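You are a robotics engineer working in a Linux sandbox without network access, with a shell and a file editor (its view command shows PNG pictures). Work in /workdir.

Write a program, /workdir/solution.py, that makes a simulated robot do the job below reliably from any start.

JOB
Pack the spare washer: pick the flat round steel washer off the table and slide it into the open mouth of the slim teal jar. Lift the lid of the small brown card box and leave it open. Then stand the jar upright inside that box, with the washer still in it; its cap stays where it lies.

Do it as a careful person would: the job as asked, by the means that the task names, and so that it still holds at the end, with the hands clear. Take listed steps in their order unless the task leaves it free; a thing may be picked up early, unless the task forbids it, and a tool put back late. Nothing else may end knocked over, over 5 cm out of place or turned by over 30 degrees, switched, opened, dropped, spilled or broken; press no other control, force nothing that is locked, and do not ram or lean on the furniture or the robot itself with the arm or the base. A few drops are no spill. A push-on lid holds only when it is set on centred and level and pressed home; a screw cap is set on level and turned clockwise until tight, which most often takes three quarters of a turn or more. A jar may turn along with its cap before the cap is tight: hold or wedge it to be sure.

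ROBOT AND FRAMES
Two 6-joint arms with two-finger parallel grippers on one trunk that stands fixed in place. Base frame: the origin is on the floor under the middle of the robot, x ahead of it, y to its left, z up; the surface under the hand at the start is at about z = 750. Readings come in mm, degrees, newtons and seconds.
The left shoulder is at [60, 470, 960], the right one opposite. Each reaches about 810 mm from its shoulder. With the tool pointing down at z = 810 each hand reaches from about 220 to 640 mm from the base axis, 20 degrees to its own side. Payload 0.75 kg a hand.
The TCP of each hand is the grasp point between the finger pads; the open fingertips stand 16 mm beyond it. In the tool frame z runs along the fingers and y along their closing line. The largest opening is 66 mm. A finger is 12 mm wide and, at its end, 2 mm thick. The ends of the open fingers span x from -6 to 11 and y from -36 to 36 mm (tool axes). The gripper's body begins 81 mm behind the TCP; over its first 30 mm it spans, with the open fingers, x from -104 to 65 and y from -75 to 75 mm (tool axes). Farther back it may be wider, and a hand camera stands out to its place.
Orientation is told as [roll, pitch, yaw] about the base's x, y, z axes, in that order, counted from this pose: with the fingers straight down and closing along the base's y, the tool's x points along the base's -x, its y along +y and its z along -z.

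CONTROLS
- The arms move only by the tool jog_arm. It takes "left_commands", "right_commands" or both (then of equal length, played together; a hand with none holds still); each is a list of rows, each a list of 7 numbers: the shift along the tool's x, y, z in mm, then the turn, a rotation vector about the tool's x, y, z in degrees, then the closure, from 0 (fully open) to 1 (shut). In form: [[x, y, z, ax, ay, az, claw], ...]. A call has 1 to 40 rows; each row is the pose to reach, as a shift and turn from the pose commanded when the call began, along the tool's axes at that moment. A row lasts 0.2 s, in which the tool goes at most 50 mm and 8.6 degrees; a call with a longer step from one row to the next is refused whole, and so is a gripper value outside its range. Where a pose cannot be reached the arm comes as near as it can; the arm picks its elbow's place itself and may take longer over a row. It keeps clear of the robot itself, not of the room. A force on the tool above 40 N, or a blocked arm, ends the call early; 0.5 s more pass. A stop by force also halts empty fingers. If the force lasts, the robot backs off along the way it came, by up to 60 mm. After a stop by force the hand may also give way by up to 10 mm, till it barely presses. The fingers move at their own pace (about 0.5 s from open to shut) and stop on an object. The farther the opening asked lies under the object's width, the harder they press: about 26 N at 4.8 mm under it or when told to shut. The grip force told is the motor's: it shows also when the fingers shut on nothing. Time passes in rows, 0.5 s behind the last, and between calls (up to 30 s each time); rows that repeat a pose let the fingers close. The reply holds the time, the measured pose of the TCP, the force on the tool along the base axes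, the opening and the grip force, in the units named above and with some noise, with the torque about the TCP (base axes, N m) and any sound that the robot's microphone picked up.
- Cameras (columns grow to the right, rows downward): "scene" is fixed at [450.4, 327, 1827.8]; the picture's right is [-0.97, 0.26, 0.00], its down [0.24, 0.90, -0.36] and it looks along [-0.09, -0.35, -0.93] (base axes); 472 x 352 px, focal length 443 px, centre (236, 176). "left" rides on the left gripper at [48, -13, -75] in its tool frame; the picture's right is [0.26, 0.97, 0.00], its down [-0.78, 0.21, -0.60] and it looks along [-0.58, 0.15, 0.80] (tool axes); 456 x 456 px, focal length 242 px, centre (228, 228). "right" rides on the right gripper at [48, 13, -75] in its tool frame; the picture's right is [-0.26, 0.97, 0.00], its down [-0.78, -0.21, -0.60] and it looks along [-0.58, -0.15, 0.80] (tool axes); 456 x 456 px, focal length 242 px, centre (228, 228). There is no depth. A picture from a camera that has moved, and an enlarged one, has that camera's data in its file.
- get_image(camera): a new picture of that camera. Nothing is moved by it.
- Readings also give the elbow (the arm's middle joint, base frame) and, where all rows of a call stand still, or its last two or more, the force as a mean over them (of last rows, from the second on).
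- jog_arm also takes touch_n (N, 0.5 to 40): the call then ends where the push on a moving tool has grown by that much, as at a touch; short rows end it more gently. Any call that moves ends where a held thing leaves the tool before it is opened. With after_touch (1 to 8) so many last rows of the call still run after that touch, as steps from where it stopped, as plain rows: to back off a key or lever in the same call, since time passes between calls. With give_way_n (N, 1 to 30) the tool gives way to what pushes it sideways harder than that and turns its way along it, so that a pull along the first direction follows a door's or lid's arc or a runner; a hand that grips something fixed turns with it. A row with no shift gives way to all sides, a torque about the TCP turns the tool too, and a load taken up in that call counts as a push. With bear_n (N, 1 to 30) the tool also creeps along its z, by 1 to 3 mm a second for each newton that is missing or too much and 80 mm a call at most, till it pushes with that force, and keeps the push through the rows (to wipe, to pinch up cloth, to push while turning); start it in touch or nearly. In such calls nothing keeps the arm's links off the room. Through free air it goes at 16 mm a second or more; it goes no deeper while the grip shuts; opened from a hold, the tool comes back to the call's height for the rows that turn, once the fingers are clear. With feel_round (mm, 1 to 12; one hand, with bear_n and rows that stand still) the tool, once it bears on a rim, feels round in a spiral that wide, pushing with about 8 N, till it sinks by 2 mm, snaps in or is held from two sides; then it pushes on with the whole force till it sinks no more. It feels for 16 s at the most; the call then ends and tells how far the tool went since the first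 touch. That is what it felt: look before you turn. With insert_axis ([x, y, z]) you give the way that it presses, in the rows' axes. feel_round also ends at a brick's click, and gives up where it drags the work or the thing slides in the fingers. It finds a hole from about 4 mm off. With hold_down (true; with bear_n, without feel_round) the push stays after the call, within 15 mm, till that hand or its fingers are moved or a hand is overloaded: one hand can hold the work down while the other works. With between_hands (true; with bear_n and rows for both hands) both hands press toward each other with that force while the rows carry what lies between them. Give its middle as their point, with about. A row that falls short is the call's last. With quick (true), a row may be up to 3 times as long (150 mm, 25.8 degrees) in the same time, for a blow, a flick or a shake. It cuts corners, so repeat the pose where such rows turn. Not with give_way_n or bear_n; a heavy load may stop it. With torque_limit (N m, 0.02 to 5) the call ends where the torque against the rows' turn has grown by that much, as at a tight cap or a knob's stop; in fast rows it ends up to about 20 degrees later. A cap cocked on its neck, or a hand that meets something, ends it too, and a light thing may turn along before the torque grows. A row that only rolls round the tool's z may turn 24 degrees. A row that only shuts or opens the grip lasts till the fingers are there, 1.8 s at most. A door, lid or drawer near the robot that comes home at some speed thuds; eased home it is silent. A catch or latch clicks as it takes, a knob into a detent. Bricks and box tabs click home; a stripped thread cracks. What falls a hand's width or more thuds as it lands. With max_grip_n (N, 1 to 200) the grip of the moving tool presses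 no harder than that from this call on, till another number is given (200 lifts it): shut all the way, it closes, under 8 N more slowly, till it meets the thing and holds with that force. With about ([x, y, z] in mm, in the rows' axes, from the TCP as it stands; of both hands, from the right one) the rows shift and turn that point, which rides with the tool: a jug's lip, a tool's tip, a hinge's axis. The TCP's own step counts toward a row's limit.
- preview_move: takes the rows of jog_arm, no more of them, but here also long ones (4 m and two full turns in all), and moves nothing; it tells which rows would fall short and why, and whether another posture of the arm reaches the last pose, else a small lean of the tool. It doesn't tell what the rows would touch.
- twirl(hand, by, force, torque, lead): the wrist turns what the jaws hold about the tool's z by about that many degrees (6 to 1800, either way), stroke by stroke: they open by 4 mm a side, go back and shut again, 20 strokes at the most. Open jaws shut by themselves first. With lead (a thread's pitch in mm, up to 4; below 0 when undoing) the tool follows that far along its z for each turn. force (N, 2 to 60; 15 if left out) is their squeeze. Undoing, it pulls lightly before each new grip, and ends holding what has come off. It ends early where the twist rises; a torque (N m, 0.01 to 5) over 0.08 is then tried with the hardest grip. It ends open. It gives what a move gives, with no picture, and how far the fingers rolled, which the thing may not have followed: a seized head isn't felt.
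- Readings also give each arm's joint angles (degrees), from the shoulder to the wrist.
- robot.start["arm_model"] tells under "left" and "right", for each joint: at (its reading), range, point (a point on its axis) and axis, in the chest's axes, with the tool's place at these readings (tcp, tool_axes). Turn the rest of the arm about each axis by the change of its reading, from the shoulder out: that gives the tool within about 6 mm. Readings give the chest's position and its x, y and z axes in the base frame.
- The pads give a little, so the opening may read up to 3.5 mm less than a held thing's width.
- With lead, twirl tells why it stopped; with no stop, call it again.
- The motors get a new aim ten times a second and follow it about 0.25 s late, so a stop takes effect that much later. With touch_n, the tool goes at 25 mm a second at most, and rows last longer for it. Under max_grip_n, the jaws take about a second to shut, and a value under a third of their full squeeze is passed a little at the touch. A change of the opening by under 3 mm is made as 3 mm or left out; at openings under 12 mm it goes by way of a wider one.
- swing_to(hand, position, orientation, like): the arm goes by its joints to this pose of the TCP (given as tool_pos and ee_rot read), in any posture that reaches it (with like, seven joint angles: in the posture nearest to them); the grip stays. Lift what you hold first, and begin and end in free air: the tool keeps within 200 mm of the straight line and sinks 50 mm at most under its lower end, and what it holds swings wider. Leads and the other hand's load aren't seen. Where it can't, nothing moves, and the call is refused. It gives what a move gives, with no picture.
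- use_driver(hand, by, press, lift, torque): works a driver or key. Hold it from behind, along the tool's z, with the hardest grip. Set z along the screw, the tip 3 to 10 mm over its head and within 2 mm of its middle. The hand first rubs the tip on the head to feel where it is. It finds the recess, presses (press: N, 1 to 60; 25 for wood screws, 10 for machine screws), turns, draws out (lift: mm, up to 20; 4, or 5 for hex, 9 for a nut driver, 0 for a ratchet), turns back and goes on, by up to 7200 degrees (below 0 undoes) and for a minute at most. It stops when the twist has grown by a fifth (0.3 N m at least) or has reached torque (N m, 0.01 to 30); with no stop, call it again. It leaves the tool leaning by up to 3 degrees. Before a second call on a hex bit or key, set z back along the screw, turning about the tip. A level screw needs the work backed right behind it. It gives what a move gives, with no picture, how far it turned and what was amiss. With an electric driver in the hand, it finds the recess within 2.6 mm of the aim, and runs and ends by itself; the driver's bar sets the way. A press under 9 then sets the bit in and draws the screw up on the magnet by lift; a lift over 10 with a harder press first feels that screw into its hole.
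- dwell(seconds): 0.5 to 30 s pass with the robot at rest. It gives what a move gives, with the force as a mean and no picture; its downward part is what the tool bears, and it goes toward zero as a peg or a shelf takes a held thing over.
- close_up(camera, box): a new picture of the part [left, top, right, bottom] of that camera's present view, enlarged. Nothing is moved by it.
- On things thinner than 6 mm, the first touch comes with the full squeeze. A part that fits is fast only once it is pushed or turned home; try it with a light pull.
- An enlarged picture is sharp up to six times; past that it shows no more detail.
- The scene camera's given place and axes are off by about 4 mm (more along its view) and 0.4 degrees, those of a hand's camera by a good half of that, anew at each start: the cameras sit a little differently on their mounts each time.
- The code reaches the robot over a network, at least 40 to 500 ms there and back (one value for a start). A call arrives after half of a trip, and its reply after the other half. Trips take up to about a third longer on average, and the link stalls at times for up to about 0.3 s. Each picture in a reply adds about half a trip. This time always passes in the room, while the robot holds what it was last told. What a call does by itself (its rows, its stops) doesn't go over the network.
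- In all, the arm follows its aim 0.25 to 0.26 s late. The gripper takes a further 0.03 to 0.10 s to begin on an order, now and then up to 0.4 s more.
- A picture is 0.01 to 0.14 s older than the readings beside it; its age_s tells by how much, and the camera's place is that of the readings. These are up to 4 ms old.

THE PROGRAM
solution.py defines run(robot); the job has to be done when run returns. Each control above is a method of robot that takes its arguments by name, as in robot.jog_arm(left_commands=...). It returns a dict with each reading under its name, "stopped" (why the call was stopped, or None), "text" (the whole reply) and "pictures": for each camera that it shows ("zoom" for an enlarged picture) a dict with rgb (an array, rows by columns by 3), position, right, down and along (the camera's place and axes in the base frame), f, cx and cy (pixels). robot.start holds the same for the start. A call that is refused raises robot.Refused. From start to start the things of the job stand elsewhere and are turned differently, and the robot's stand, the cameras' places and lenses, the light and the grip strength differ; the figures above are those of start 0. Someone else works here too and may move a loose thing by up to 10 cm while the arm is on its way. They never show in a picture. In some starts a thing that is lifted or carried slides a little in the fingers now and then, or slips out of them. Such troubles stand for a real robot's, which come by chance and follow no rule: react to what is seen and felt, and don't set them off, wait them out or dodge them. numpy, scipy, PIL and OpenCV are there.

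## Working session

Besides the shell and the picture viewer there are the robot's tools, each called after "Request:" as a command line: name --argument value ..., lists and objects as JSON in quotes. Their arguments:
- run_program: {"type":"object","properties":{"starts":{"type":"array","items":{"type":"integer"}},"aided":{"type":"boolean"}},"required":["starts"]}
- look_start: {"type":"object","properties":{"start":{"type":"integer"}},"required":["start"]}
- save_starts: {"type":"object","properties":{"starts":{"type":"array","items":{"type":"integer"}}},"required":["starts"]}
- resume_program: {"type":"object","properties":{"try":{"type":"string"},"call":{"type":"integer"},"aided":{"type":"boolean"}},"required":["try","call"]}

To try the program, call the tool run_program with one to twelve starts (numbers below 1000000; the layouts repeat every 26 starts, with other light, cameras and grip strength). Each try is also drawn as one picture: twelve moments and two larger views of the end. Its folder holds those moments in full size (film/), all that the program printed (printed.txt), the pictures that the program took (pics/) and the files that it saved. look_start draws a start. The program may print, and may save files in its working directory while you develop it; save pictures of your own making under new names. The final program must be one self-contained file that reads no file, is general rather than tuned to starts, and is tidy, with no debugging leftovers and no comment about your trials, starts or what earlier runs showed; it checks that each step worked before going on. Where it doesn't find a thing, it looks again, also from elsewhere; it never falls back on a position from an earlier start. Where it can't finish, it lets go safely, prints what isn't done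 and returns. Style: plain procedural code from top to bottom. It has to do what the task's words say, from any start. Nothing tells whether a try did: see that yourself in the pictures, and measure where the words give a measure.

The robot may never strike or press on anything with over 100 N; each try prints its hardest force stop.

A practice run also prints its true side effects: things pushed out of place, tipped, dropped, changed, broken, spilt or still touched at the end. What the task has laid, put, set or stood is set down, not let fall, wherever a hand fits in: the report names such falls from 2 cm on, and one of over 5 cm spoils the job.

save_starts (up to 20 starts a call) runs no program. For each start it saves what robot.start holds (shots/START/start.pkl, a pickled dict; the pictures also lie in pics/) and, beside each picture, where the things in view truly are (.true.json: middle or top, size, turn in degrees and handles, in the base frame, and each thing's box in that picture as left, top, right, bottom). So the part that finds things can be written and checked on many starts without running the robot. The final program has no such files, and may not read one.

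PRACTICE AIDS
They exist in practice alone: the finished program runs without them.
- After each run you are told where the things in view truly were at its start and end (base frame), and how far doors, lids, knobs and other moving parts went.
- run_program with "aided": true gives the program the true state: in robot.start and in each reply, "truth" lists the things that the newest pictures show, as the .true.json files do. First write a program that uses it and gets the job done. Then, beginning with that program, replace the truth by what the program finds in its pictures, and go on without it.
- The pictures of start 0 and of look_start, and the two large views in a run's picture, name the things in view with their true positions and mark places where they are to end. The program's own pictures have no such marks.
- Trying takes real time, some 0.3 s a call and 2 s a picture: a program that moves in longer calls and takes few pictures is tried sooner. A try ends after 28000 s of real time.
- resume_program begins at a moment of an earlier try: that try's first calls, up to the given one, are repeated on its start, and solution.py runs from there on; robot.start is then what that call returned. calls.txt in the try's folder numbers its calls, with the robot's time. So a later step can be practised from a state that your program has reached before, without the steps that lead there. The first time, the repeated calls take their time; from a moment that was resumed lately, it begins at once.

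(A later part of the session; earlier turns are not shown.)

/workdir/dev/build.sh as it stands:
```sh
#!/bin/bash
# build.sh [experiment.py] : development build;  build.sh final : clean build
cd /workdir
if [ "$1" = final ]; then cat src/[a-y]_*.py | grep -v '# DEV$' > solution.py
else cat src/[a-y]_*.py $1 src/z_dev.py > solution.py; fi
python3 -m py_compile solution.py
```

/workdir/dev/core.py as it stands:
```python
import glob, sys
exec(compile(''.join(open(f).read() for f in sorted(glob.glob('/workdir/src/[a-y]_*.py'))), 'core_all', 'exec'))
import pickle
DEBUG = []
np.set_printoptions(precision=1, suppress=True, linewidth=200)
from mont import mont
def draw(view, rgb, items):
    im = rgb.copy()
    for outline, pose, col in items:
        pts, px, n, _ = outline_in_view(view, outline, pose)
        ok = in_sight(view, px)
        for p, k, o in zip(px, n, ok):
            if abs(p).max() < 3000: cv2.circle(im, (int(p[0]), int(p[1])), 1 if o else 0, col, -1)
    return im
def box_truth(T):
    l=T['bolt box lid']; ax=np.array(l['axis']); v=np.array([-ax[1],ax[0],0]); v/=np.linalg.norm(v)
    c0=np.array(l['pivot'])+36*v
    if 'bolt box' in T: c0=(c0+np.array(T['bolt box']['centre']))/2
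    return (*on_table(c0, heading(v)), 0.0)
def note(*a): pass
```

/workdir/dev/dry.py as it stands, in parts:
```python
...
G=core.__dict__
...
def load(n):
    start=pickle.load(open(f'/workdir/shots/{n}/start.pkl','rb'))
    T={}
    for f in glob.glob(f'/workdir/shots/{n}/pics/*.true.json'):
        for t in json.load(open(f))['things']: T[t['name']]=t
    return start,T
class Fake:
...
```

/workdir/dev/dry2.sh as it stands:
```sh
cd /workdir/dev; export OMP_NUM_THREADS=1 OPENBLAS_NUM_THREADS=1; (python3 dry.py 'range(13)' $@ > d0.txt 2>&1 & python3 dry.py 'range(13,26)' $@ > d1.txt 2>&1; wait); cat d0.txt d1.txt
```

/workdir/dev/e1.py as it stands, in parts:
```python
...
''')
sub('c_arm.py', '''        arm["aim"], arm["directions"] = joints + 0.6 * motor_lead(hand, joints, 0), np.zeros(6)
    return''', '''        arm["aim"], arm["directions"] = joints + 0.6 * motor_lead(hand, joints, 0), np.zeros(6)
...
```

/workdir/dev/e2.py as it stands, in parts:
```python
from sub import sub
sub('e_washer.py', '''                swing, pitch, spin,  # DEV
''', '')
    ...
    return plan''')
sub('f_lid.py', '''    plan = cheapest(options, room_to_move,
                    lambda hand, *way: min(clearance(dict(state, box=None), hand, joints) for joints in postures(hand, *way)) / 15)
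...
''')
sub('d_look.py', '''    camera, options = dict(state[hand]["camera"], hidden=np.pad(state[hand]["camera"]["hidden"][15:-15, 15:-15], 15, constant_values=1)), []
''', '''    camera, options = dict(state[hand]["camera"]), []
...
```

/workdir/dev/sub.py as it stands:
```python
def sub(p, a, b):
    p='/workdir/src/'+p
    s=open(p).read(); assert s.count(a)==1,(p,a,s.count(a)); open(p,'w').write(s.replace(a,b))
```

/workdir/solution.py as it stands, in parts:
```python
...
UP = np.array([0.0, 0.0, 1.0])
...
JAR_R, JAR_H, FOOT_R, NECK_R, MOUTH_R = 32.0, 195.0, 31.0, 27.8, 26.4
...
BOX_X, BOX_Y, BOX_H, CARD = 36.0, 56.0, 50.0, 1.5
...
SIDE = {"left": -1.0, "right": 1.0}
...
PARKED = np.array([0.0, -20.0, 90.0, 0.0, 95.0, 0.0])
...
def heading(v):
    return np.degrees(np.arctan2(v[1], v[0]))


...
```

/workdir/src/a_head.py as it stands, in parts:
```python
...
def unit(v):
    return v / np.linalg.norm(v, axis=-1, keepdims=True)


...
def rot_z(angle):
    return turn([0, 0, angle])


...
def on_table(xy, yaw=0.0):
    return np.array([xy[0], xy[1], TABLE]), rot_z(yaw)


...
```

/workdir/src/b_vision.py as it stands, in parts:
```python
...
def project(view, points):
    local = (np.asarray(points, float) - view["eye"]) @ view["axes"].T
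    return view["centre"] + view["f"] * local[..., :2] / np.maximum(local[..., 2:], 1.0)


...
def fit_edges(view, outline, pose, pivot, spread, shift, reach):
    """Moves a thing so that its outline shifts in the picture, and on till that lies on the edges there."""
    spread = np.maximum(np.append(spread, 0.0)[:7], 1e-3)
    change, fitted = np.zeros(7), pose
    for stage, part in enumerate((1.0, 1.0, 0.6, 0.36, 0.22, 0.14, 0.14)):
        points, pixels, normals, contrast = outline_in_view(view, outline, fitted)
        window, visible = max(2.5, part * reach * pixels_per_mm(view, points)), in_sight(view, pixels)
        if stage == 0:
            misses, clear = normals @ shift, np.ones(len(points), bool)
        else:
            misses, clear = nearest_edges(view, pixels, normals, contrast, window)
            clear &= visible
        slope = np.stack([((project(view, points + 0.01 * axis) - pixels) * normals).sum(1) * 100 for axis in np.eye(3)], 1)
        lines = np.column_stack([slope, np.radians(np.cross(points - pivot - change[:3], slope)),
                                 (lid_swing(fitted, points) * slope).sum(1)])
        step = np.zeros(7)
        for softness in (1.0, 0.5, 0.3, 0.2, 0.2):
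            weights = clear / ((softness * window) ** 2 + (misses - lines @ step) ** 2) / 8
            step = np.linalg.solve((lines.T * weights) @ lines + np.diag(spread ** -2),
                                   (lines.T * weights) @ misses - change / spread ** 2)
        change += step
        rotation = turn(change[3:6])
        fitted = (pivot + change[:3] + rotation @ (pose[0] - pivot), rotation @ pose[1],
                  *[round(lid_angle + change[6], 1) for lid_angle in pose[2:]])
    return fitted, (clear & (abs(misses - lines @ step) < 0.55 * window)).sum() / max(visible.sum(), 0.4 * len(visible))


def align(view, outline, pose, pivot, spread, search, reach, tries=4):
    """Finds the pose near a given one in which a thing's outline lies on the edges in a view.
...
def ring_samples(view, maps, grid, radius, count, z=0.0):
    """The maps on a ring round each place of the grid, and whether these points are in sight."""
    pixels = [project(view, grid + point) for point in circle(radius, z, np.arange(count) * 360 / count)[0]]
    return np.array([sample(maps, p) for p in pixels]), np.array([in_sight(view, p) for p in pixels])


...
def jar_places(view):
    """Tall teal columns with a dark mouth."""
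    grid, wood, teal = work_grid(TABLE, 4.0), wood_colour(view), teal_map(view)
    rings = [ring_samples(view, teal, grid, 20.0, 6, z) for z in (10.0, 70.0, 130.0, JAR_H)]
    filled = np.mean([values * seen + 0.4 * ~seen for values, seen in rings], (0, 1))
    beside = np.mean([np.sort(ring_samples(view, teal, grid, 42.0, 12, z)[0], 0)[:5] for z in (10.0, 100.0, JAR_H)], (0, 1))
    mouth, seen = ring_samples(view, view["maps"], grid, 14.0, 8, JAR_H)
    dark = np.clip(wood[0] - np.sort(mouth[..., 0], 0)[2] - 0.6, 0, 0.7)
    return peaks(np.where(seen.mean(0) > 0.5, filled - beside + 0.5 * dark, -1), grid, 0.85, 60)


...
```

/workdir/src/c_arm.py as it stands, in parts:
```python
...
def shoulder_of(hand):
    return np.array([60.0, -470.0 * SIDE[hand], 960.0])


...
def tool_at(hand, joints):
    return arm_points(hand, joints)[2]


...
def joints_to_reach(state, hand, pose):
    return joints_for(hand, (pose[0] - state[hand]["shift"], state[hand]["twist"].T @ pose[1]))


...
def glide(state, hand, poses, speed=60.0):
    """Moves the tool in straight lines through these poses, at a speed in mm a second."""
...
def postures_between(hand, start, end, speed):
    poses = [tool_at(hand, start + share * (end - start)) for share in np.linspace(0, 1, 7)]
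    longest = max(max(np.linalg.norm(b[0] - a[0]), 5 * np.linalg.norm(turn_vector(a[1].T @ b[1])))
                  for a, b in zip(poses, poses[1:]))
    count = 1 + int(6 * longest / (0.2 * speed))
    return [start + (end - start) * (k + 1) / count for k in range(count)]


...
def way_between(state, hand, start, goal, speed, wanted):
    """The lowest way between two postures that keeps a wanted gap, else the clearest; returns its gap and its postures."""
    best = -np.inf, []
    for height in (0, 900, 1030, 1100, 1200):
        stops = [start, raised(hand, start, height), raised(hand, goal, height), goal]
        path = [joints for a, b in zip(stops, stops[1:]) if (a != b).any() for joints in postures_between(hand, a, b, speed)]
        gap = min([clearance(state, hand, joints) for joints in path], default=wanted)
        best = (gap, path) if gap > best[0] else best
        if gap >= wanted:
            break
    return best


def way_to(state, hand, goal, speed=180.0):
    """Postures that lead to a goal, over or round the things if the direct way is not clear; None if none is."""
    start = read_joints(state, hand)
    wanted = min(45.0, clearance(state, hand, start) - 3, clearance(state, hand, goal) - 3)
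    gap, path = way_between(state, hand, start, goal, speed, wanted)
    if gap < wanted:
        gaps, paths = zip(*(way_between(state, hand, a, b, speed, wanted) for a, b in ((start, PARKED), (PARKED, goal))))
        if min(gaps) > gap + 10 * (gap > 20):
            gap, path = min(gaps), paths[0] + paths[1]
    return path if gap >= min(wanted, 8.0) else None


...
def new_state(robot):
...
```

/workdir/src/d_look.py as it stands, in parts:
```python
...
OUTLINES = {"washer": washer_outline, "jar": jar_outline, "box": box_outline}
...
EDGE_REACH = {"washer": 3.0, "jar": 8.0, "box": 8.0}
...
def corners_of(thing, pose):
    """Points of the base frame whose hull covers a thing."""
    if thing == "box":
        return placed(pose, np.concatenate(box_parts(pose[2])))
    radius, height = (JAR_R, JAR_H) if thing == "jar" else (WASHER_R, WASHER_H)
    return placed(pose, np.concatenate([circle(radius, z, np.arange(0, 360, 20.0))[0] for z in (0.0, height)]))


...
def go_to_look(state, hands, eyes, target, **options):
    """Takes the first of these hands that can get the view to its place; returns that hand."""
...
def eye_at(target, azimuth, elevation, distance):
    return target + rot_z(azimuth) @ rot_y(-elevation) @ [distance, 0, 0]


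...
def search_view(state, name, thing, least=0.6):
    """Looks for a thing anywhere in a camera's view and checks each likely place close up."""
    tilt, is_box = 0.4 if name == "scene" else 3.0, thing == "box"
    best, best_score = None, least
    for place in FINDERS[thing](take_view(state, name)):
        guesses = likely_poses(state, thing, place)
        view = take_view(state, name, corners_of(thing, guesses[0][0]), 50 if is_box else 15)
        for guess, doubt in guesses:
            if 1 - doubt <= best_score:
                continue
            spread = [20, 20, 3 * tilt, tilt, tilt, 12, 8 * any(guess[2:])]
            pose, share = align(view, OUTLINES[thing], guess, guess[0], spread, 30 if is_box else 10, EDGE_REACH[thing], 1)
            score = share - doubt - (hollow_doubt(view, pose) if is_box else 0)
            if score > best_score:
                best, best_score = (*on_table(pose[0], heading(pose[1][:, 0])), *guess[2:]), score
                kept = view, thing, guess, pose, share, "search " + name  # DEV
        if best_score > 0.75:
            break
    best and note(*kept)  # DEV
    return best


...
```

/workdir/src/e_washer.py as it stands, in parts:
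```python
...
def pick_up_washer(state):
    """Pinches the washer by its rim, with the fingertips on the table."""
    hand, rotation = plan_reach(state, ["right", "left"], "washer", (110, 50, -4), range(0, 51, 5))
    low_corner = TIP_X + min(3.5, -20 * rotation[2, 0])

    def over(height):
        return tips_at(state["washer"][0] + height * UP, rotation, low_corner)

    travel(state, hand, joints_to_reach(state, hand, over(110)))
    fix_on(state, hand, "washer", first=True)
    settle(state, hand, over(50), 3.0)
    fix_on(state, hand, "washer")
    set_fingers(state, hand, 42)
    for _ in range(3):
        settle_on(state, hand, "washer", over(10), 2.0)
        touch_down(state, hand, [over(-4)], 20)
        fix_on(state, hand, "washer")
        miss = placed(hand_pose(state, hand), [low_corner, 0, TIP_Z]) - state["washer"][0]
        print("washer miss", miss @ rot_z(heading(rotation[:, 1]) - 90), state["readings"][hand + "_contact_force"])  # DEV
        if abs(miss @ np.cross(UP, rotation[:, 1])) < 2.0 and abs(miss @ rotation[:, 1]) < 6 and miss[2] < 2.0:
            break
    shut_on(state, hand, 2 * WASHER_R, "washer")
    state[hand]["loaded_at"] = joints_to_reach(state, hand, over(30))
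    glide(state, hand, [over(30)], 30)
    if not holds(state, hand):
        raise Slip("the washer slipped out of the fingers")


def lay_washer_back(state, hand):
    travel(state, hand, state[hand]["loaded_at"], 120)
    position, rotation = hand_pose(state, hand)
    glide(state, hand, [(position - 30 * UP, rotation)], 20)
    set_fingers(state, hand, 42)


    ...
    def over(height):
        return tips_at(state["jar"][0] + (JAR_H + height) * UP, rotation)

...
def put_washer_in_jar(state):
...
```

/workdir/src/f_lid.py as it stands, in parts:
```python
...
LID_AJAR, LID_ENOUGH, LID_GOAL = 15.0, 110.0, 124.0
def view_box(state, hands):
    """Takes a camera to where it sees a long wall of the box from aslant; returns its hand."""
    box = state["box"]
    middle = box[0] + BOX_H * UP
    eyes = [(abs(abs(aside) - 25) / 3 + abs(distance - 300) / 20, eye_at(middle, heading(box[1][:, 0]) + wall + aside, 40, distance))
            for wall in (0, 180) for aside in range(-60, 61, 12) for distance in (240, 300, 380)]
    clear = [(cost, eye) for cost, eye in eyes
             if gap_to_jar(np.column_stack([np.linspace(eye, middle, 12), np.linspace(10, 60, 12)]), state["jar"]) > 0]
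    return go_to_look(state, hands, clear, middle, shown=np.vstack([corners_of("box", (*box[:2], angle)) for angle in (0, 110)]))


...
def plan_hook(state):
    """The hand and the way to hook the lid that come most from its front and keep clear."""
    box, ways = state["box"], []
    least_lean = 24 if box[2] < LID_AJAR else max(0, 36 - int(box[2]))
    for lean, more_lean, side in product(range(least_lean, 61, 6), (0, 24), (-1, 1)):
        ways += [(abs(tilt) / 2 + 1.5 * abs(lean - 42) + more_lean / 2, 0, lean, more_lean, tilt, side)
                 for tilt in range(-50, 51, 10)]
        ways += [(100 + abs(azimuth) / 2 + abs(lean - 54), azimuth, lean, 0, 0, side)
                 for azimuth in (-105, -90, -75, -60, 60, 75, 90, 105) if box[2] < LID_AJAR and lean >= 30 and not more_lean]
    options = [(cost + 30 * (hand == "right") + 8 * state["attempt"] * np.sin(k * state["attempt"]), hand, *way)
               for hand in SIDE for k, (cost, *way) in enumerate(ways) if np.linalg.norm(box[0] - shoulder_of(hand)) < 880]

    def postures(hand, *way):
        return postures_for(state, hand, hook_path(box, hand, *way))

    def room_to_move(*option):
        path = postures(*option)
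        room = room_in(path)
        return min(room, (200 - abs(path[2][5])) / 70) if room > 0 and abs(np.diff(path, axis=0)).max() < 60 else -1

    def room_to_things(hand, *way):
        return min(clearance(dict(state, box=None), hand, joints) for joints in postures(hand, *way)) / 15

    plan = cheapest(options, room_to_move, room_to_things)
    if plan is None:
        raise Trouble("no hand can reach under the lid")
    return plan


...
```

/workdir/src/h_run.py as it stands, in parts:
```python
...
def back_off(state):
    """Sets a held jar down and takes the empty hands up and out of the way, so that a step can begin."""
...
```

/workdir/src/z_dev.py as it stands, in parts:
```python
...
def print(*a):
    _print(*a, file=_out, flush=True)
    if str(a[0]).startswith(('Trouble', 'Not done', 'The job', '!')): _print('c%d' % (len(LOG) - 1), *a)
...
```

```bash
cd /workdir/dev; cat > e3.py <<'EOF'
from sub import sub
sub('b_vision.py', '''        slope = np.stack([((project(view, points + 0.01 * axis) - pixels) * normals).sum(1) * 100 for axis in np.eye(3)], 1)
''', '''        slope = ((project(view, points + 0.01 * np.eye(3)[:, None]) - pixels) * normals).sum(-1).T * 100
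''')
sub('b_vision.py', '''    beside = np.mean([np.sort(ring_samples(view, teal, grid, 42.0, 12, z)[0], 0)[:5] for z in (10.0, 100.0, JAR_H)], (0, 1))
''', '''    wider = [ring_samples(view, teal, grid, 42.0, 12, z)[0] for z in (10.0, 100.0, JAR_H)]
    beside = np.sort(wider, 1)[:, :5].mean((0, 1))
''')
sub('c_arm.py', '''    """The lowest way between two postures that keeps a wanted gap, else the clearest; returns its gap and its postures."""''',
'''    """The gap and the postures of the lowest way that keeps a wanted gap, else of the clearest way."""''')
sub('c_arm.py', '''        path = [joints for a, b in zip(stops, stops[1:]) if (a != b).any() for joints in postures_between(hand, a, b, speed)]
''', '''        legs = [(a, b) for a, b in zip(stops, stops[1:]) if (a != b).any()]
        path = [joints for a, b in legs for joints in postures_between(hand, a, b, speed)]
''')
sub('c_arm.py', '''        gaps, paths = zip(*(way_between(state, hand, a, b, speed, wanted) for a, b in ((start, PARKED), (PARKED, goal))))
''', '''        legs = (start, PARKED), (PARKED, goal)
        gaps, paths = zip(*(way_between(state, hand, a, b, speed, wanted) for a, b in legs))
''')
sub('d_look.py', '''            pose, share = align(view, OUTLINES[thing], guess, guess[0], spread, 30 if is_box else 10, EDGE_REACH[thing], 1)
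''', '''            pose, share = align(view, OUTLINES[thing], guess, guess[0], spread,
                                search=30 if is_box else 10, reach=EDGE_REACH[thing], tries=1)
''')
sub('f_lid.py', '''    middle = box[0] + BOX_H * UP
    eyes = [(abs(abs(aside) - 25) / 3 + abs(distance - 300) / 20, eye_at(middle, heading(box[1][:, 0]) + wall + aside, 40, distance))
''', '''    middle, front = box[0] + BOX_H * UP, heading(box[1][:, 0])
    eyes = [(abs(abs(aside) - 25) / 3 + abs(distance - 300) / 20, eye_at(middle, front + wall + aside, 40, distance))
''')
sub('f_lid.py', '''    return go_to_look(state, hands, clear, middle, shown=np.vstack([corners_of("box", (*box[:2], angle)) for angle in (0, 110)]))
''', '''    shown = np.vstack([corners_of("box", (*box[:2], angle)) for angle in (0, LID_ENOUGH)])
    return go_to_look(state, hands, clear, middle, shown=shown)
''')
sub('f_lid.py', '''        ways += [(100 + abs(azimuth) / 2 + abs(lean - 54), azimuth, lean, 0, 0, side)
                 for azimuth in (-105, -90, -75, -60, 60, 75, 90, 105) if box[2] < LID_AJAR and lean >= 30 and not more_lean]
    options = [(cost + 30 * (hand == "right") + 8 * state["attempt"] * np.sin(k * state["attempt"]), hand, *way)
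               for hand in SIDE for k, (cost, *way) in enumerate(ways) if np.linalg.norm(box[0] - shoulder_of(hand)) < 880]
''', '''        if box[2] < LID_AJAR and lean >= 30 and not more_lean:
            ways += [(100 + abs(azimuth) / 2 + abs(lean - 54), azimuth, lean, 0, 0, side)
                     for azimuth in (-105, -90, -75, -60, 60, 75, 90, 105)]
    hands = [hand for hand in SIDE if np.linalg.norm(box[0] - shoulder_of(hand)) < 880]
    options = [(cost + 30 * (hand == "right") + 8 * state["attempt"] * np.sin(k * state["attempt"]), hand, *way)
               for hand in hands for k, (cost, *way) in enumerate(ways)]
''')
sub('f_lid.py', '''    """The hand and the way to hook the lid that come most from its front and keep clear."""''',
'''    """The hand and the way to hook the lid that come most from its front and keep clear; others after failures."""''')
EOF
python3 e3.py; cd ..; dev/build.sh final; awk 'length>120{print FILENAME":"FNR": "length": "$0}' solution.py
python3 - <<'EOF'
import ast,re
src=open('/workdir/solution.py').read(); t=ast.parse(src)
names=[n.id for n in ast.walk(t) if isinstance(n,ast.Name) and isinstance(n.ctx,ast.Load)]
for n in t.body:
    if isinstance(n,(ast.FunctionDef,ast.ClassDef)) and n.name not in names: print('unused',n.name)
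    if isinstance(n,ast.Assign):
        for x in ast.walk(n.targets[0]):
            if isinstance(x,ast.Name) and x.id not in names: print('unused',x.id)
for f in ast.walk(t):
    if isinstance(f,ast.FunctionDef):
        st={n.id for n in ast.walk(f) if isinstance(n,ast.Name) and isinstance(n.ctx,ast.Store)}|{a.arg for a in f.args.args}
        ld={n.id for n in ast.walk(f) if isinstance(n,ast.Name) and isinstance(n.ctx,ast.Load)}
        u=[x for x in st-ld if not x.startswith('_')]
        if u: print(f.name,u)
print(re.findall(r'.*print.*',src))
EOF
dev/build.sh; bash dev/dry2.sh | cut -c1-200; for m in washer jar box; do bash dev/dry2.sh $m 3 | grep -i "trouble\|not done" | cut -c1-260; done
```

```text
['            print("Trouble:", trouble)', '    print("Not done: " + "; ".join(words for _, words in undone) if undone else "The job is done.")']
0   [right] 1.5 | [right] 1.36 | [left 0 48 24 0 -1] 1.08 | [left 40] 0.72 (30, 485) [(80, 485)] gap 62 145s cpu 2
1   [right] 1.19 | [right] 1.12 | [left 0 42 24 0 -1] 1.32 | [left 35] 1.38 (20, 466) [(60, 387)] gap 78 154s cpu 2
2   [right] 1.37 | [right] 1.26 | [left 0 30 0 10 -1] 1.3 | [left 35] 1.5 (-30, 387) [(-80, 574)] gap 88 133s cpu 2
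3   [right] 1.5 | [right] 1.24 | [left 0 42 0 0 -1] 1.5 | [left 35] 1.5 (10, 466) [(50, 387)] gap 73 137s cpu 2
4   [right] 1.45 | [right] 1.5 | [left 0 24 0 40 1] 0.91 | [left 35] 1.5 (-30, 406) [(-80, 485)] gap 93 134s cpu 3
5   [right] 1.5 | [right] 1.35 | [left 0 30 0 10 -1] 1.48 | [left 35] 1.5 (-30, 406) [(-80, 574)] gap 95 135s cpu 2
6   [right] 1.5 | [right] 1.39 | [left 0 42 0 0 1] 1.5 | [left 35] 1.5 (150, 387) [(100, 485)] gap 152 126s cpu 2
7   [right] 1.5 | [right] 1.28 | [left 0 42 0 -10 1] 1.32 | [left 35] 1.5 (160, 406) [(110, 485)] gap 125 125s cpu 2
8   [right] 1.5 | [left 0 24 0 -50 -1] 1.03 | [left 40] 1.21 (-140, 406) [(-90, 485)] gap 86 142s cpu 3
9   [right] 1.5 | [right] 1.08 | [left 0 30 0 0 1] 1.5 | [left 35] 1.5 (160, 466) [(110, 466)] gap 204 133s cpu 1
10   [right] 1.5 | [right] 1.17 | [left 0 42 0 10 1] 1.5 | [left 35] 1.5 (140, 387) [(90, 406)] gap 92 144s cpu 2
11   [right] 1.5 | [right] 1.02 | [left 0 42 0 -30 1] 1.29 | [left 35] 1.5 (-160, 387) [(-110, 387)] gap 107 134s cpu 2
12   [right] 1.5 | [left 0 42 0 -40 1] 1.37 | [left 40] 1.18 (-170, 387) [(140, 485)] gap 138 150s cpu 2
13   [right] 1.5 | [right] 0.98 | [left 0 42 24 0 1] 1.5 | [left 35] 1.5 (140, 406) [(90, 485)] gap 112 133s cpu 2
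14   [right] 1.42 | [right] 1.5 | [left 105 42 0 0 1] 0.89 | [left 0 8 0 0 -1] 1.32 | [left 35] 1.5 (-130, 387) [(-80, 485)] gap 87 155s cpu 4
15   [right] 1.5 | [right] 1.36 | [left 0 42 0 0 -1] 1.5 | [left 35] 1.5 (-10, 485) [(60, 406)] gap 52 152s cpu 2
16   [right] 1.5 | [left 0 42 0 0 -1] 1.5 | [left 35] 1.5 (0, 466) [(50, 387)] gap 105 138s cpu 2
17   [right] 1.5 | [right] 1.3 | [left 0 42 24 -10 1] 1.17 | [left 45] 1.36 (140, 574) [(100, 387)] gap 141 138s cpu 2
18   [right] 1.5 | [right] 1.45 | [left 0 42 24 0 1] 1.5 | [left 45] 1.06 (140, 485) [(90, 485)] gap 155 140s cpu 2
19   [right] 1.5 | [left 0 24 0 30 -1] 1.17 | [right 35] 1.5 (-30, 485) [(-80, 338)] gap 76 136s cpu 3
20   [right] 1.34 | [right] 1.29 | [left 0 42 24 10 1] 1.44 | [left 40] 1.31 (140, 338) [(90, 406)] gap 93 147s cpu 2
21   [right] 1.5 | [left 0 42 0 -10 1] 1.5 | [left 35] 1.5 (150, 338) [(100, 485)] gap 52 132s cpu 2
22   [right] 1.5 | [left 0 24 0 20 -1] 1.5 | [left 35] 1.5 (50, 485) [(90, 338)] gap 76 138s cpu 3
23   [right] 1.5 | [right] 1.44 | [left 0 42 0 30 -1] 1.5 | [left 35] 1.5 (0, 485) [(60, 406)] gap 65 148s cpu 2
24   [right] 1.15 | [right] 1.29 | [left 0 48 0 10 1] 1.36 | [left 35] 1.5 (120, 406) [(80, 485)] gap 109 147s cpu 2
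25   [right] 1.5 | [right] 1.37 | [left 0 42 0 0 -1] 1.5 | [left 35] 1.5 (30, 485) [(80, 485)] gap 77 127s cpu 2
17 jar [601.  -53.9] [right] 1.5 | [right] 1.23 | [left 0 42 24 -10 1] 1.17 | Trouble: no hand can take the jar to the box | Not done: standing the jar in the box 0 [0] gap 999 63s cpu 2
18 jar [616.3 -72.5] [right] 1.5 | [right] 1.21 | [left 0 42 24 0 1] 1.5 | Trouble: no hand can take the jar to the box | Not done: standing the jar in the box 0 [0] gap 999 66s cpu 1
14 box [527.9 105.2] [right] 1.42 | [right] 1.5 | Trouble: no hand can reach under the lid | Not done: opening the boxs lid; standing the jar in the box 0 [0] gap 999 93s cpu 10
17 box [749.8 241.1] [right] 1.5 | [right] 1.3 | [left 60 54 0 0 -1] 1.5 | Trouble: no hand can reach under the lid | Not done: opening the boxs lid; standing the jar in the box 0 [0] gap 999 103s cpu 7
18 box [731.5 207.5] [right] 1.5 | [right] 1.45 | [left 60 54 0 0 -1] 1.42 | Trouble: no hand can reach under the lid | Not done: opening the boxs lid; standing the jar in the box 0 [0] gap 999 103s cpu 7
20 box [636.5  32.8] [right] 1.34 | [right] 1.29 | [right 105 54 0 0 -1] 1.01 | Trouble: no hand can reach under the lid | Not done: opening the boxs lid; standing the jar in the box 0 [0] gap 999 126s cpu 10
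```

```bash
cd /workdir; cat > dev/moves.py <<'EOF'
import pickle,glob,numpy as np
for f in sorted(glob.glob('/workdir/runs/0[23]*/log.pkl')):
    try: L=pickle.load(open(f,'rb'))['log']
    except Exception as e: continue
    last={}; out=[]
    for i,(n,kw,r) in enumerate(L):
        held=any(r.get(h+'_grip_force',0)>5 for h in('left','right'))
        for t in r.get('truth') or []:
            if t['name'] in('washer','teal ribbed jar','bolt box','spares box'):
                p=np.array(t.get('centre') or t.get('top'))
                k=t['name']
                if k in last and np.linalg.norm((p-last[k][0])[:2])>20 and not held and not any(any(rr.get(h+'_grip_force',0)>5 for h in('left','right')) for _,_,rr in L[last[k][1]:i+1]):
                    out.append((k,last[k][1],i,(p-last[k][0]).round().tolist()))
                last[k]=(p,i)
    if out: print(f.split('/')[-2],out)
print(len(glob.glob('/workdir/runs/0[23]*/log.pkl')))
EOF
python3 dev/moves.py
```

```text
022_start52 [('washer', 14, 15, [53.0, 79.0, 0.0])]
022_start53 [('washer', 13, 14, [8.0, -38.0, 0.0])]
030_start62 [('washer', 13, 14, [-25.0, 11.0, 0.0]), ('washer', 14, 15, [-29.0, 13.0, 0.0])]
030_start66 [('washer', 13, 14, [17.0, -48.0, 0.0]), ('washer', 15, 16, [9.0, -26.0, 0.0])]
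030_start71 [('washer', 13, 14, [25.0, 8.0, 0.0]), ('washer', 14, 15, [22.0, 6.0, 0.0]), ('washer', 15, 16, [38.0, 18.0, 0.0])]
031_start78 [('washer', 46, 47, [24.0, -72.0, -22.0])]
031_start79 [('washer', 12, 13, [-30.0, -37.0, 0.0])]
031_start80 [('washer', 12, 13, [26.0, -3.0, 0.0]), ('washer', 13, 14, [52.0, -7.0, 0.0])]
032_start84 [('washer', 13, 14, [15.0, -17.0, 0.0]), ('washer', 14, 15, [25.0, -27.0, 0.0]), ('washer', 15, 16, [22.0, -28.0, 0.0])]
032_start89 [('washer', 15, 16, [59.0, -4.0, 0.0])]
032_start91 [('washer', 15, 16, [54.0, -27.0, 0.0])]
63
```

```bash
cd /workdir/dev; cat > dry3.py <<'EOF'
from dry import *
import dry as D
def test(n,dist,ang):
    start,T=load(n)
    w={'washer':on_table(T['washer']['centre']),'jar':on_table(T['teal ribbed jar']['centre']),'box':box_truth(T)}
    w['jar0']=w['jar']
    d=unit((w['washer'][0]-w['jar'][0]))
    w['washer']=on_table(w['jar'][0]+rot_z(ang)@d*dist)
    rb=Fake(start,w); out=io.StringIO()
    st=new_state(rb)
    with contextlib.redirect_stdout(out):
        try:
            back_off(st); put_washer_in_jar(st); return '.'
        except Trouble as t: return {'no hand can reach the washer':'R'}.get(str(t),'?'+str(t))
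for n in eval(sys.argv[1]):
    print(n,' | '.join(''.join(test(n,d,a) for a in (-90,-45,0,45,90,180)) for d in (46,60,80,110)),flush=True)
EOF
export OMP_NUM_THREADS=1 OPENBLAS_NUM_THREADS=1; (python3 dry3.py 'range(13)' > d0.txt 2>&1 & python3 dry3.py 'range(13,26)' > d1.txt 2>&1; wait); cat d0.txt d1.txt
```

```text
0 ?the left arm has no clear way?the right arm has no clear way.RR. | ?the left arm has no clear way...R. | ....R. | ......
1 ?the right arm has no clear way..RR. | ?the right arm has no clear way..RR. | ...R.. | ......
2 ?the right arm has no clear way?the right arm has no clear way.RR?the left arm has no clear way | ...RR. | ....R. | ......
3 ?the left arm has no clear way?the right arm has no clear way.RR. | ?the left arm has no clear way...R. | ....R. | ......
4 R..R.?the left arm has no clear way | ?the right arm has no clear way..R.. | ...... | ......
5 ?the left arm has no clear way?the right arm has no clear way..RR | ?the left arm has no clear way...RR | .....R | ......
6 .?the right arm has no clear way..R. | .?the right arm has no clear way..R. | ...... | ......
7 ?the right arm has no clear way?the right arm has no clear way.RR. | ...RR. | ....R. | ....R.
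8 ?the right arm has no clear way?the right arm has no clear wayR.RR | .?the right arm has no clear way...R | .....R | .....R
9 ?the left arm has no clear way?the right arm has no clear way.RR. | ?the left arm has no clear way...R. | ....R. | ....R.
10 ?the right arm has no clear way..RRR | ?the right arm has no clear way..R.. | ...... | ......
11 ?the left arm has no clear way?the right arm has no clear way.RRR | ?the left arm has no clear way..RRR | ....RR | ......
12 ?the right arm has no clear way..R.R | ?the right arm has no clear way..R.?the left arm has no clear way | ...... | ......
13 ?the left arm has no clear way?the right arm has no clear way.RR. | ...RR. | ....R. | ....R.
14 ?the right arm has no clear way?the right arm has no clear way..RR | .?the right arm has no clear way..RR | .....R | ......
15 ?the right arm has no clear way..RR. | ?the right arm has no clear way..RR. | ...... | ......
16 ?the right arm has no clear way..RR. | ?the right arm has no clear way..R.. | ...... | ......
17 ?the right arm has no clear way?the right arm has no clear way?the right arm has no clear way.RR | .?the right arm has no clear way..R. | ...... | ......
18 ?no camera can get a view?the right arm has no clear way?the right arm has no clear way.RR | ?no camera can get a view....R | .....?no camera can get a view | .....?no camera can get a view
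19 ?the right arm has no clear way?the right arm has no clear way.RR. | .?the right arm has no clear way..R. | ....R. | ......
20 ?the right arm has no clear way..RR. | ...RR. | ...RR. | ...RR.
21 ?the right arm has no clear wayR.RRR | ?the right arm has no clear way..RR?the left arm has no clear way | ...R.. | ......
22 ?the right arm has no clear way..RR?the left arm has no clear way | ?the right arm has no clear way..RR?the left arm has no clear way | ...RR. | ......
23 ?the right arm has no clear way..RRR | ?the right arm has no clear way..RR. | ....R. | ......
24 ?the right arm has no clear way?the right arm has no clear way.RRR | ?the right arm has no clear way..R.. | ...... | ......
25 ?the right arm has no clear way?the right arm has no clear way.RRR | ...RRR | ....RR | .....R
```

```bash
cd /workdir/dev; cat > dry4.py <<'EOF'
from dry import *
import traceback
def test(n,dist,ang):
    start,T=load(n)
    w={'washer':on_table(T['washer']['centre']),'jar':on_table(T['teal ribbed jar']['centre']),'box':box_truth(T)}
    w['jar0']=w['jar']
    d=unit((w['washer'][0]-w['jar'][0]))
    w['washer']=on_table(w['jar'][0]+rot_z(ang)@d*dist)
    rb=Fake(start,w)
    st=new_state(rb)
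    old=G['way_between']
    def wb(state,hand,s,g,speed,wanted):
        r=old(state,hand,s,g,speed,wanted); print('  wb',hand,round(wanted,1),round(r[0],1),tool_at(hand,s)[0].round(),tool_at(hand,g)[0].round()); return r
    G['way_between']=wb
    try:
        back_off(st); put_washer_in_jar(st)
    except Trouble as t: print(n,dist,ang,t,[f.name for f in traceback.extract_tb(t.__traceback__)], w['jar'][0], w['washer'][0])
    G['way_between']=old
for a in [(1,60,-90),(0,60,-90),(6,60,-45),(18,110,180),(17,46,0)]: test(*a)
EOF
python3 dry4.py
```

```text
  wb left 45.0 296.2 [ 300.  191. 1131.] [ 347.  470. 1172.]
chosen ['right'] 1.12
  wb right 23.6 20.0 [ 300. -470. 1157.] [390.  43. 876.]
  wb right 23.6 393.3 [ 300. -470. 1157.] [ 347. -470. 1172.]
  wb right 23.6 20.0 [ 347. -470. 1172.] [390.  43. 876.]
      settle right [  0.  -0. -60.] -> [0. 0. 0.] [ 0. -0.  0.]
      settle right [  0.   0. -40.] -> [ 0.  0. -0.] [ 0. -0. -0.]
washer miss [-0.  0. -4.] [0.0, 0.2, -1.4]
shut on washer 24
chosen ['right'] 1.12
  wb right 19.0 1.7 [390.  43. 796.] [ 446.   68. 1020.]
  wb right 19.0 7.5 [390.  43. 796.] [ 347. -470. 1172.]
  wb right 19.0 57.9 [ 347. -470. 1172.] [ 446.   68. 1020.]
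1 60 -90 the right arm has no clear way ['test', 'put_washer_in_jar', 'slide_washer_in', 'travel'] [450.  74. 750.] [396.   47.8 750. ]
  wb left 45.0 108.6 [ 297.  194. 1131.] [ 347.  470. 1172.]
  wb right 45.0 371.7 [ 283.  -65. 1130.] [ 347. -470. 1172.]
chosen ['left'] 0.81
  wb left 28.0 23.4 [ 347.  470. 1172.] [292. 189. 876.]
  wb left 28.0 296.2 [ 347.  470. 1172.] [ 347.  470. 1172.]
  wb left 28.0 23.4 [ 347.  470. 1172.] [292. 189. 876.]
      settle left [  0.   0. -60.] -> [ 0. -0.  0.] [ 0.  0. -0.]
      settle left [  0.  -0. -40.] -> [-0.  0. -0.] [0. 0. 0.]
washer miss [-0. -0. -4.] [-1.2, -0.7, 0.9]
shut on washer 24
chosen ['left'] 1.5
  wb left 14.8 5.9 [292. 189. 796.] [ 355.  177. 1021.]
  wb left 14.8 5.9 [292. 189. 796.] [ 347.  470. 1172.]
  wb left 14.8 58.8 [ 347.  470. 1172.] [ 355.  177. 1021.]
0 60 -90 the left arm has no clear way ['test', 'put_washer_in_jar', 'slide_washer_in', 'travel'] [357. 175. 750.] [298.3 187.5 750. ]
  wb left 45.0 296.2 [ 276.  223. 1132.] [ 347.  470. 1172.]
chosen ['right'] 1.17
  wb right 24.1 25.8 [ 300. -470. 1157.] [322.  43. 876.]
      settle right [  0.   0. -60.] -> [-0.  0. -0.] [ 0.  0. -0.]
      settle right [ -0.   0. -40.] -> [-0.  0. -0.] [-0.  0.  0.]
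washer miss [ 0. -0. -4.] [0.2, 0.1, -1.2]
shut on washer 24
chosen ['right'] 1.39
  wb right 19.2 7.0 [322.  43. 796.] [ 377.   73. 1020.]
  wb right 19.2 7.7 [322.  43. 796.] [ 347. -470. 1172.]
  wb right 19.2 58.2 [ 347. -470. 1172.] [ 377.   73. 1020.]
6 60 -45 the right arm has no clear way ['test', 'put_washer_in_jar', 'slide_washer_in', 'travel'] [380.  78. 750.] [329.5  45.7 750. ]
  wb left 45.0 296.2 [ 257.  136. 1131.] [ 347.  470. 1172.]
chosen ['left'] 0.45
  wb left 24.8 27.8 [ 347.  470. 1172.] [609.  29. 876.]
      settle left [  0.  -0. -60.] -> [-0.  0. -0.] [ 0. -0. -0.]
      settle left [ -0.   0. -40.] -> [-0. -0. -0.] [-0.  0.  0.]
washer miss [ 0. -0. -4.] [-0.6, -1.0, -0.4]
shut on washer 24
chosen ['left'] 1.21
  wb left 27.1 40.0 [609.  29. 796.] [ 524.  -43. 1018.]
      settle left [  0.   0. -35.] -> [ 0. -0.  0.] [-0. -0. -0.]
  wb left 45.0 70.8 [ 524.  -43. 1018.] [ 347.  470. 1172.]
18 110 180 no camera can get a view ['test', 'put_washer_in_jar', 'washer_in_jar', 'go_to_look'] [531. -50. 750.] [612.6  23.7 750. ]
  wb left 45.0 296.2 [ 289.  206. 1132.] [ 347.  470. 1172.]
chosen ['right'] 0.38
  wb right 16.7 19.7 [ 300. -470. 1158.] [484. -91. 876.]
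      settle right [ -0.  -0. -60.] -> [ 0. -0.  0.] [-0. -0. -0.]
      settle right [  0.  -0. -40.] -> [ 0. -0.  0.] [ 0. -0.  0.]
washer miss [-0. -0. -4.] [0.5, 0.1, -1.1]
shut on washer 24
chosen ['right'] 1.3
  wb right 7.7 -12.2 [484. -91. 796.] [ 507.  -48. 1021.]
  wb right 7.7 4.6 [484. -91. 796.] [ 347. -470. 1172.]
  wb right 7.7 58.4 [ 347. -470. 1172.] [ 507.  -48. 1021.]
17 46 0 the right arm has no clear way ['test', 'put_washer_in_jar', 'slide_washer_in', 'travel'] [511. -45. 750.] [487.6 -84.6 750. ]
```

```bash
cd /workdir/dev; cat > e4.py <<'EOF'
from sub import sub
sub('e_washer.py', '''    state[hand]["loaded_at"] = joints_to_reach(state, hand, over(30))
    glide(state, hand, [over(30)], 30)
''', '''    state[hand]["loaded_at"] = joints_to_reach(state, hand, over(110))
    glide(state, hand, [over(110)])
''')
sub('e_washer.py', '''    glide(state, hand, [(position - 30 * UP, rotation)], 20)
''', '''    glide(state, hand, [(position - 110 * UP, rotation)], 30)
''')
EOF
python3 e4.py; cd ..; dev/build.sh; cd dev; sed -i "s/{'no hand can reach the washer':'R'}/{'no hand can reach the washer':'R','the right arm has no clear way':'W','the left arm has no clear way':'W','no camera can get a view':'v'}/" dry3.py; export OMP_NUM_THREADS=1 OPENBLAS_NUM_THREADS=1; (python3 dry3.py 'range(13)' > d0.txt 2>&1 & python3 dry3.py 'range(13,26)' > d1.txt 2>&1; wait); cat d0.txt d1.txt
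```

```text
0 WW.RR. | ....R. | ....R. | ......
1 W..RR. | ...RR. | ...R.. | ......
2 WW.RR. | ...RR. | ....R. | ......
3 WW.RR. | ....R. | ....R. | ......
4 R..R.W | ...R.. | ...... | ......
5 WW..RR | ....RR | .....R | ......
6 .W..R. | ....R. | ...... | ......
7 W..RR. | ...RR. | ....R. | ....R.
8 WWR.RR | .....R | .....R | .....R
9 WW.RR. | ....R. | ....R. | ....R.
10 W..RRR | ...R.. | ...... | ......
11 WW.RRR | ...RRR | ....RR | ......
12 W..R.R | ...R.. | ...... | ......
13 WW.RR. | ...RR. | ....R. | ....R.
14 WW..RR | ....RR | .....R | ......
15 W..RR. | ...RR. | ...... | ......
16 W..RR. | ...R.. | ...... | ......
17 W...RR | ....R. | ...... | ......
18 vW..RR | v....R | .....v | .....v
19 WW.RR. | ....R. | ....R. | ......
20 W..RR. | ...RR. | ...RR. | ...RR.
21 WR.RRR | ...RR. | ...R.. | ......
22 W..RRW | ...RR. | ...RR. | ......
23 W..RRR | ...RR. | ....R. | ......
24 W..RRR | ...R.. | ...... | ......
25 W..RRR | ...RRR | ....RR | .....R
```

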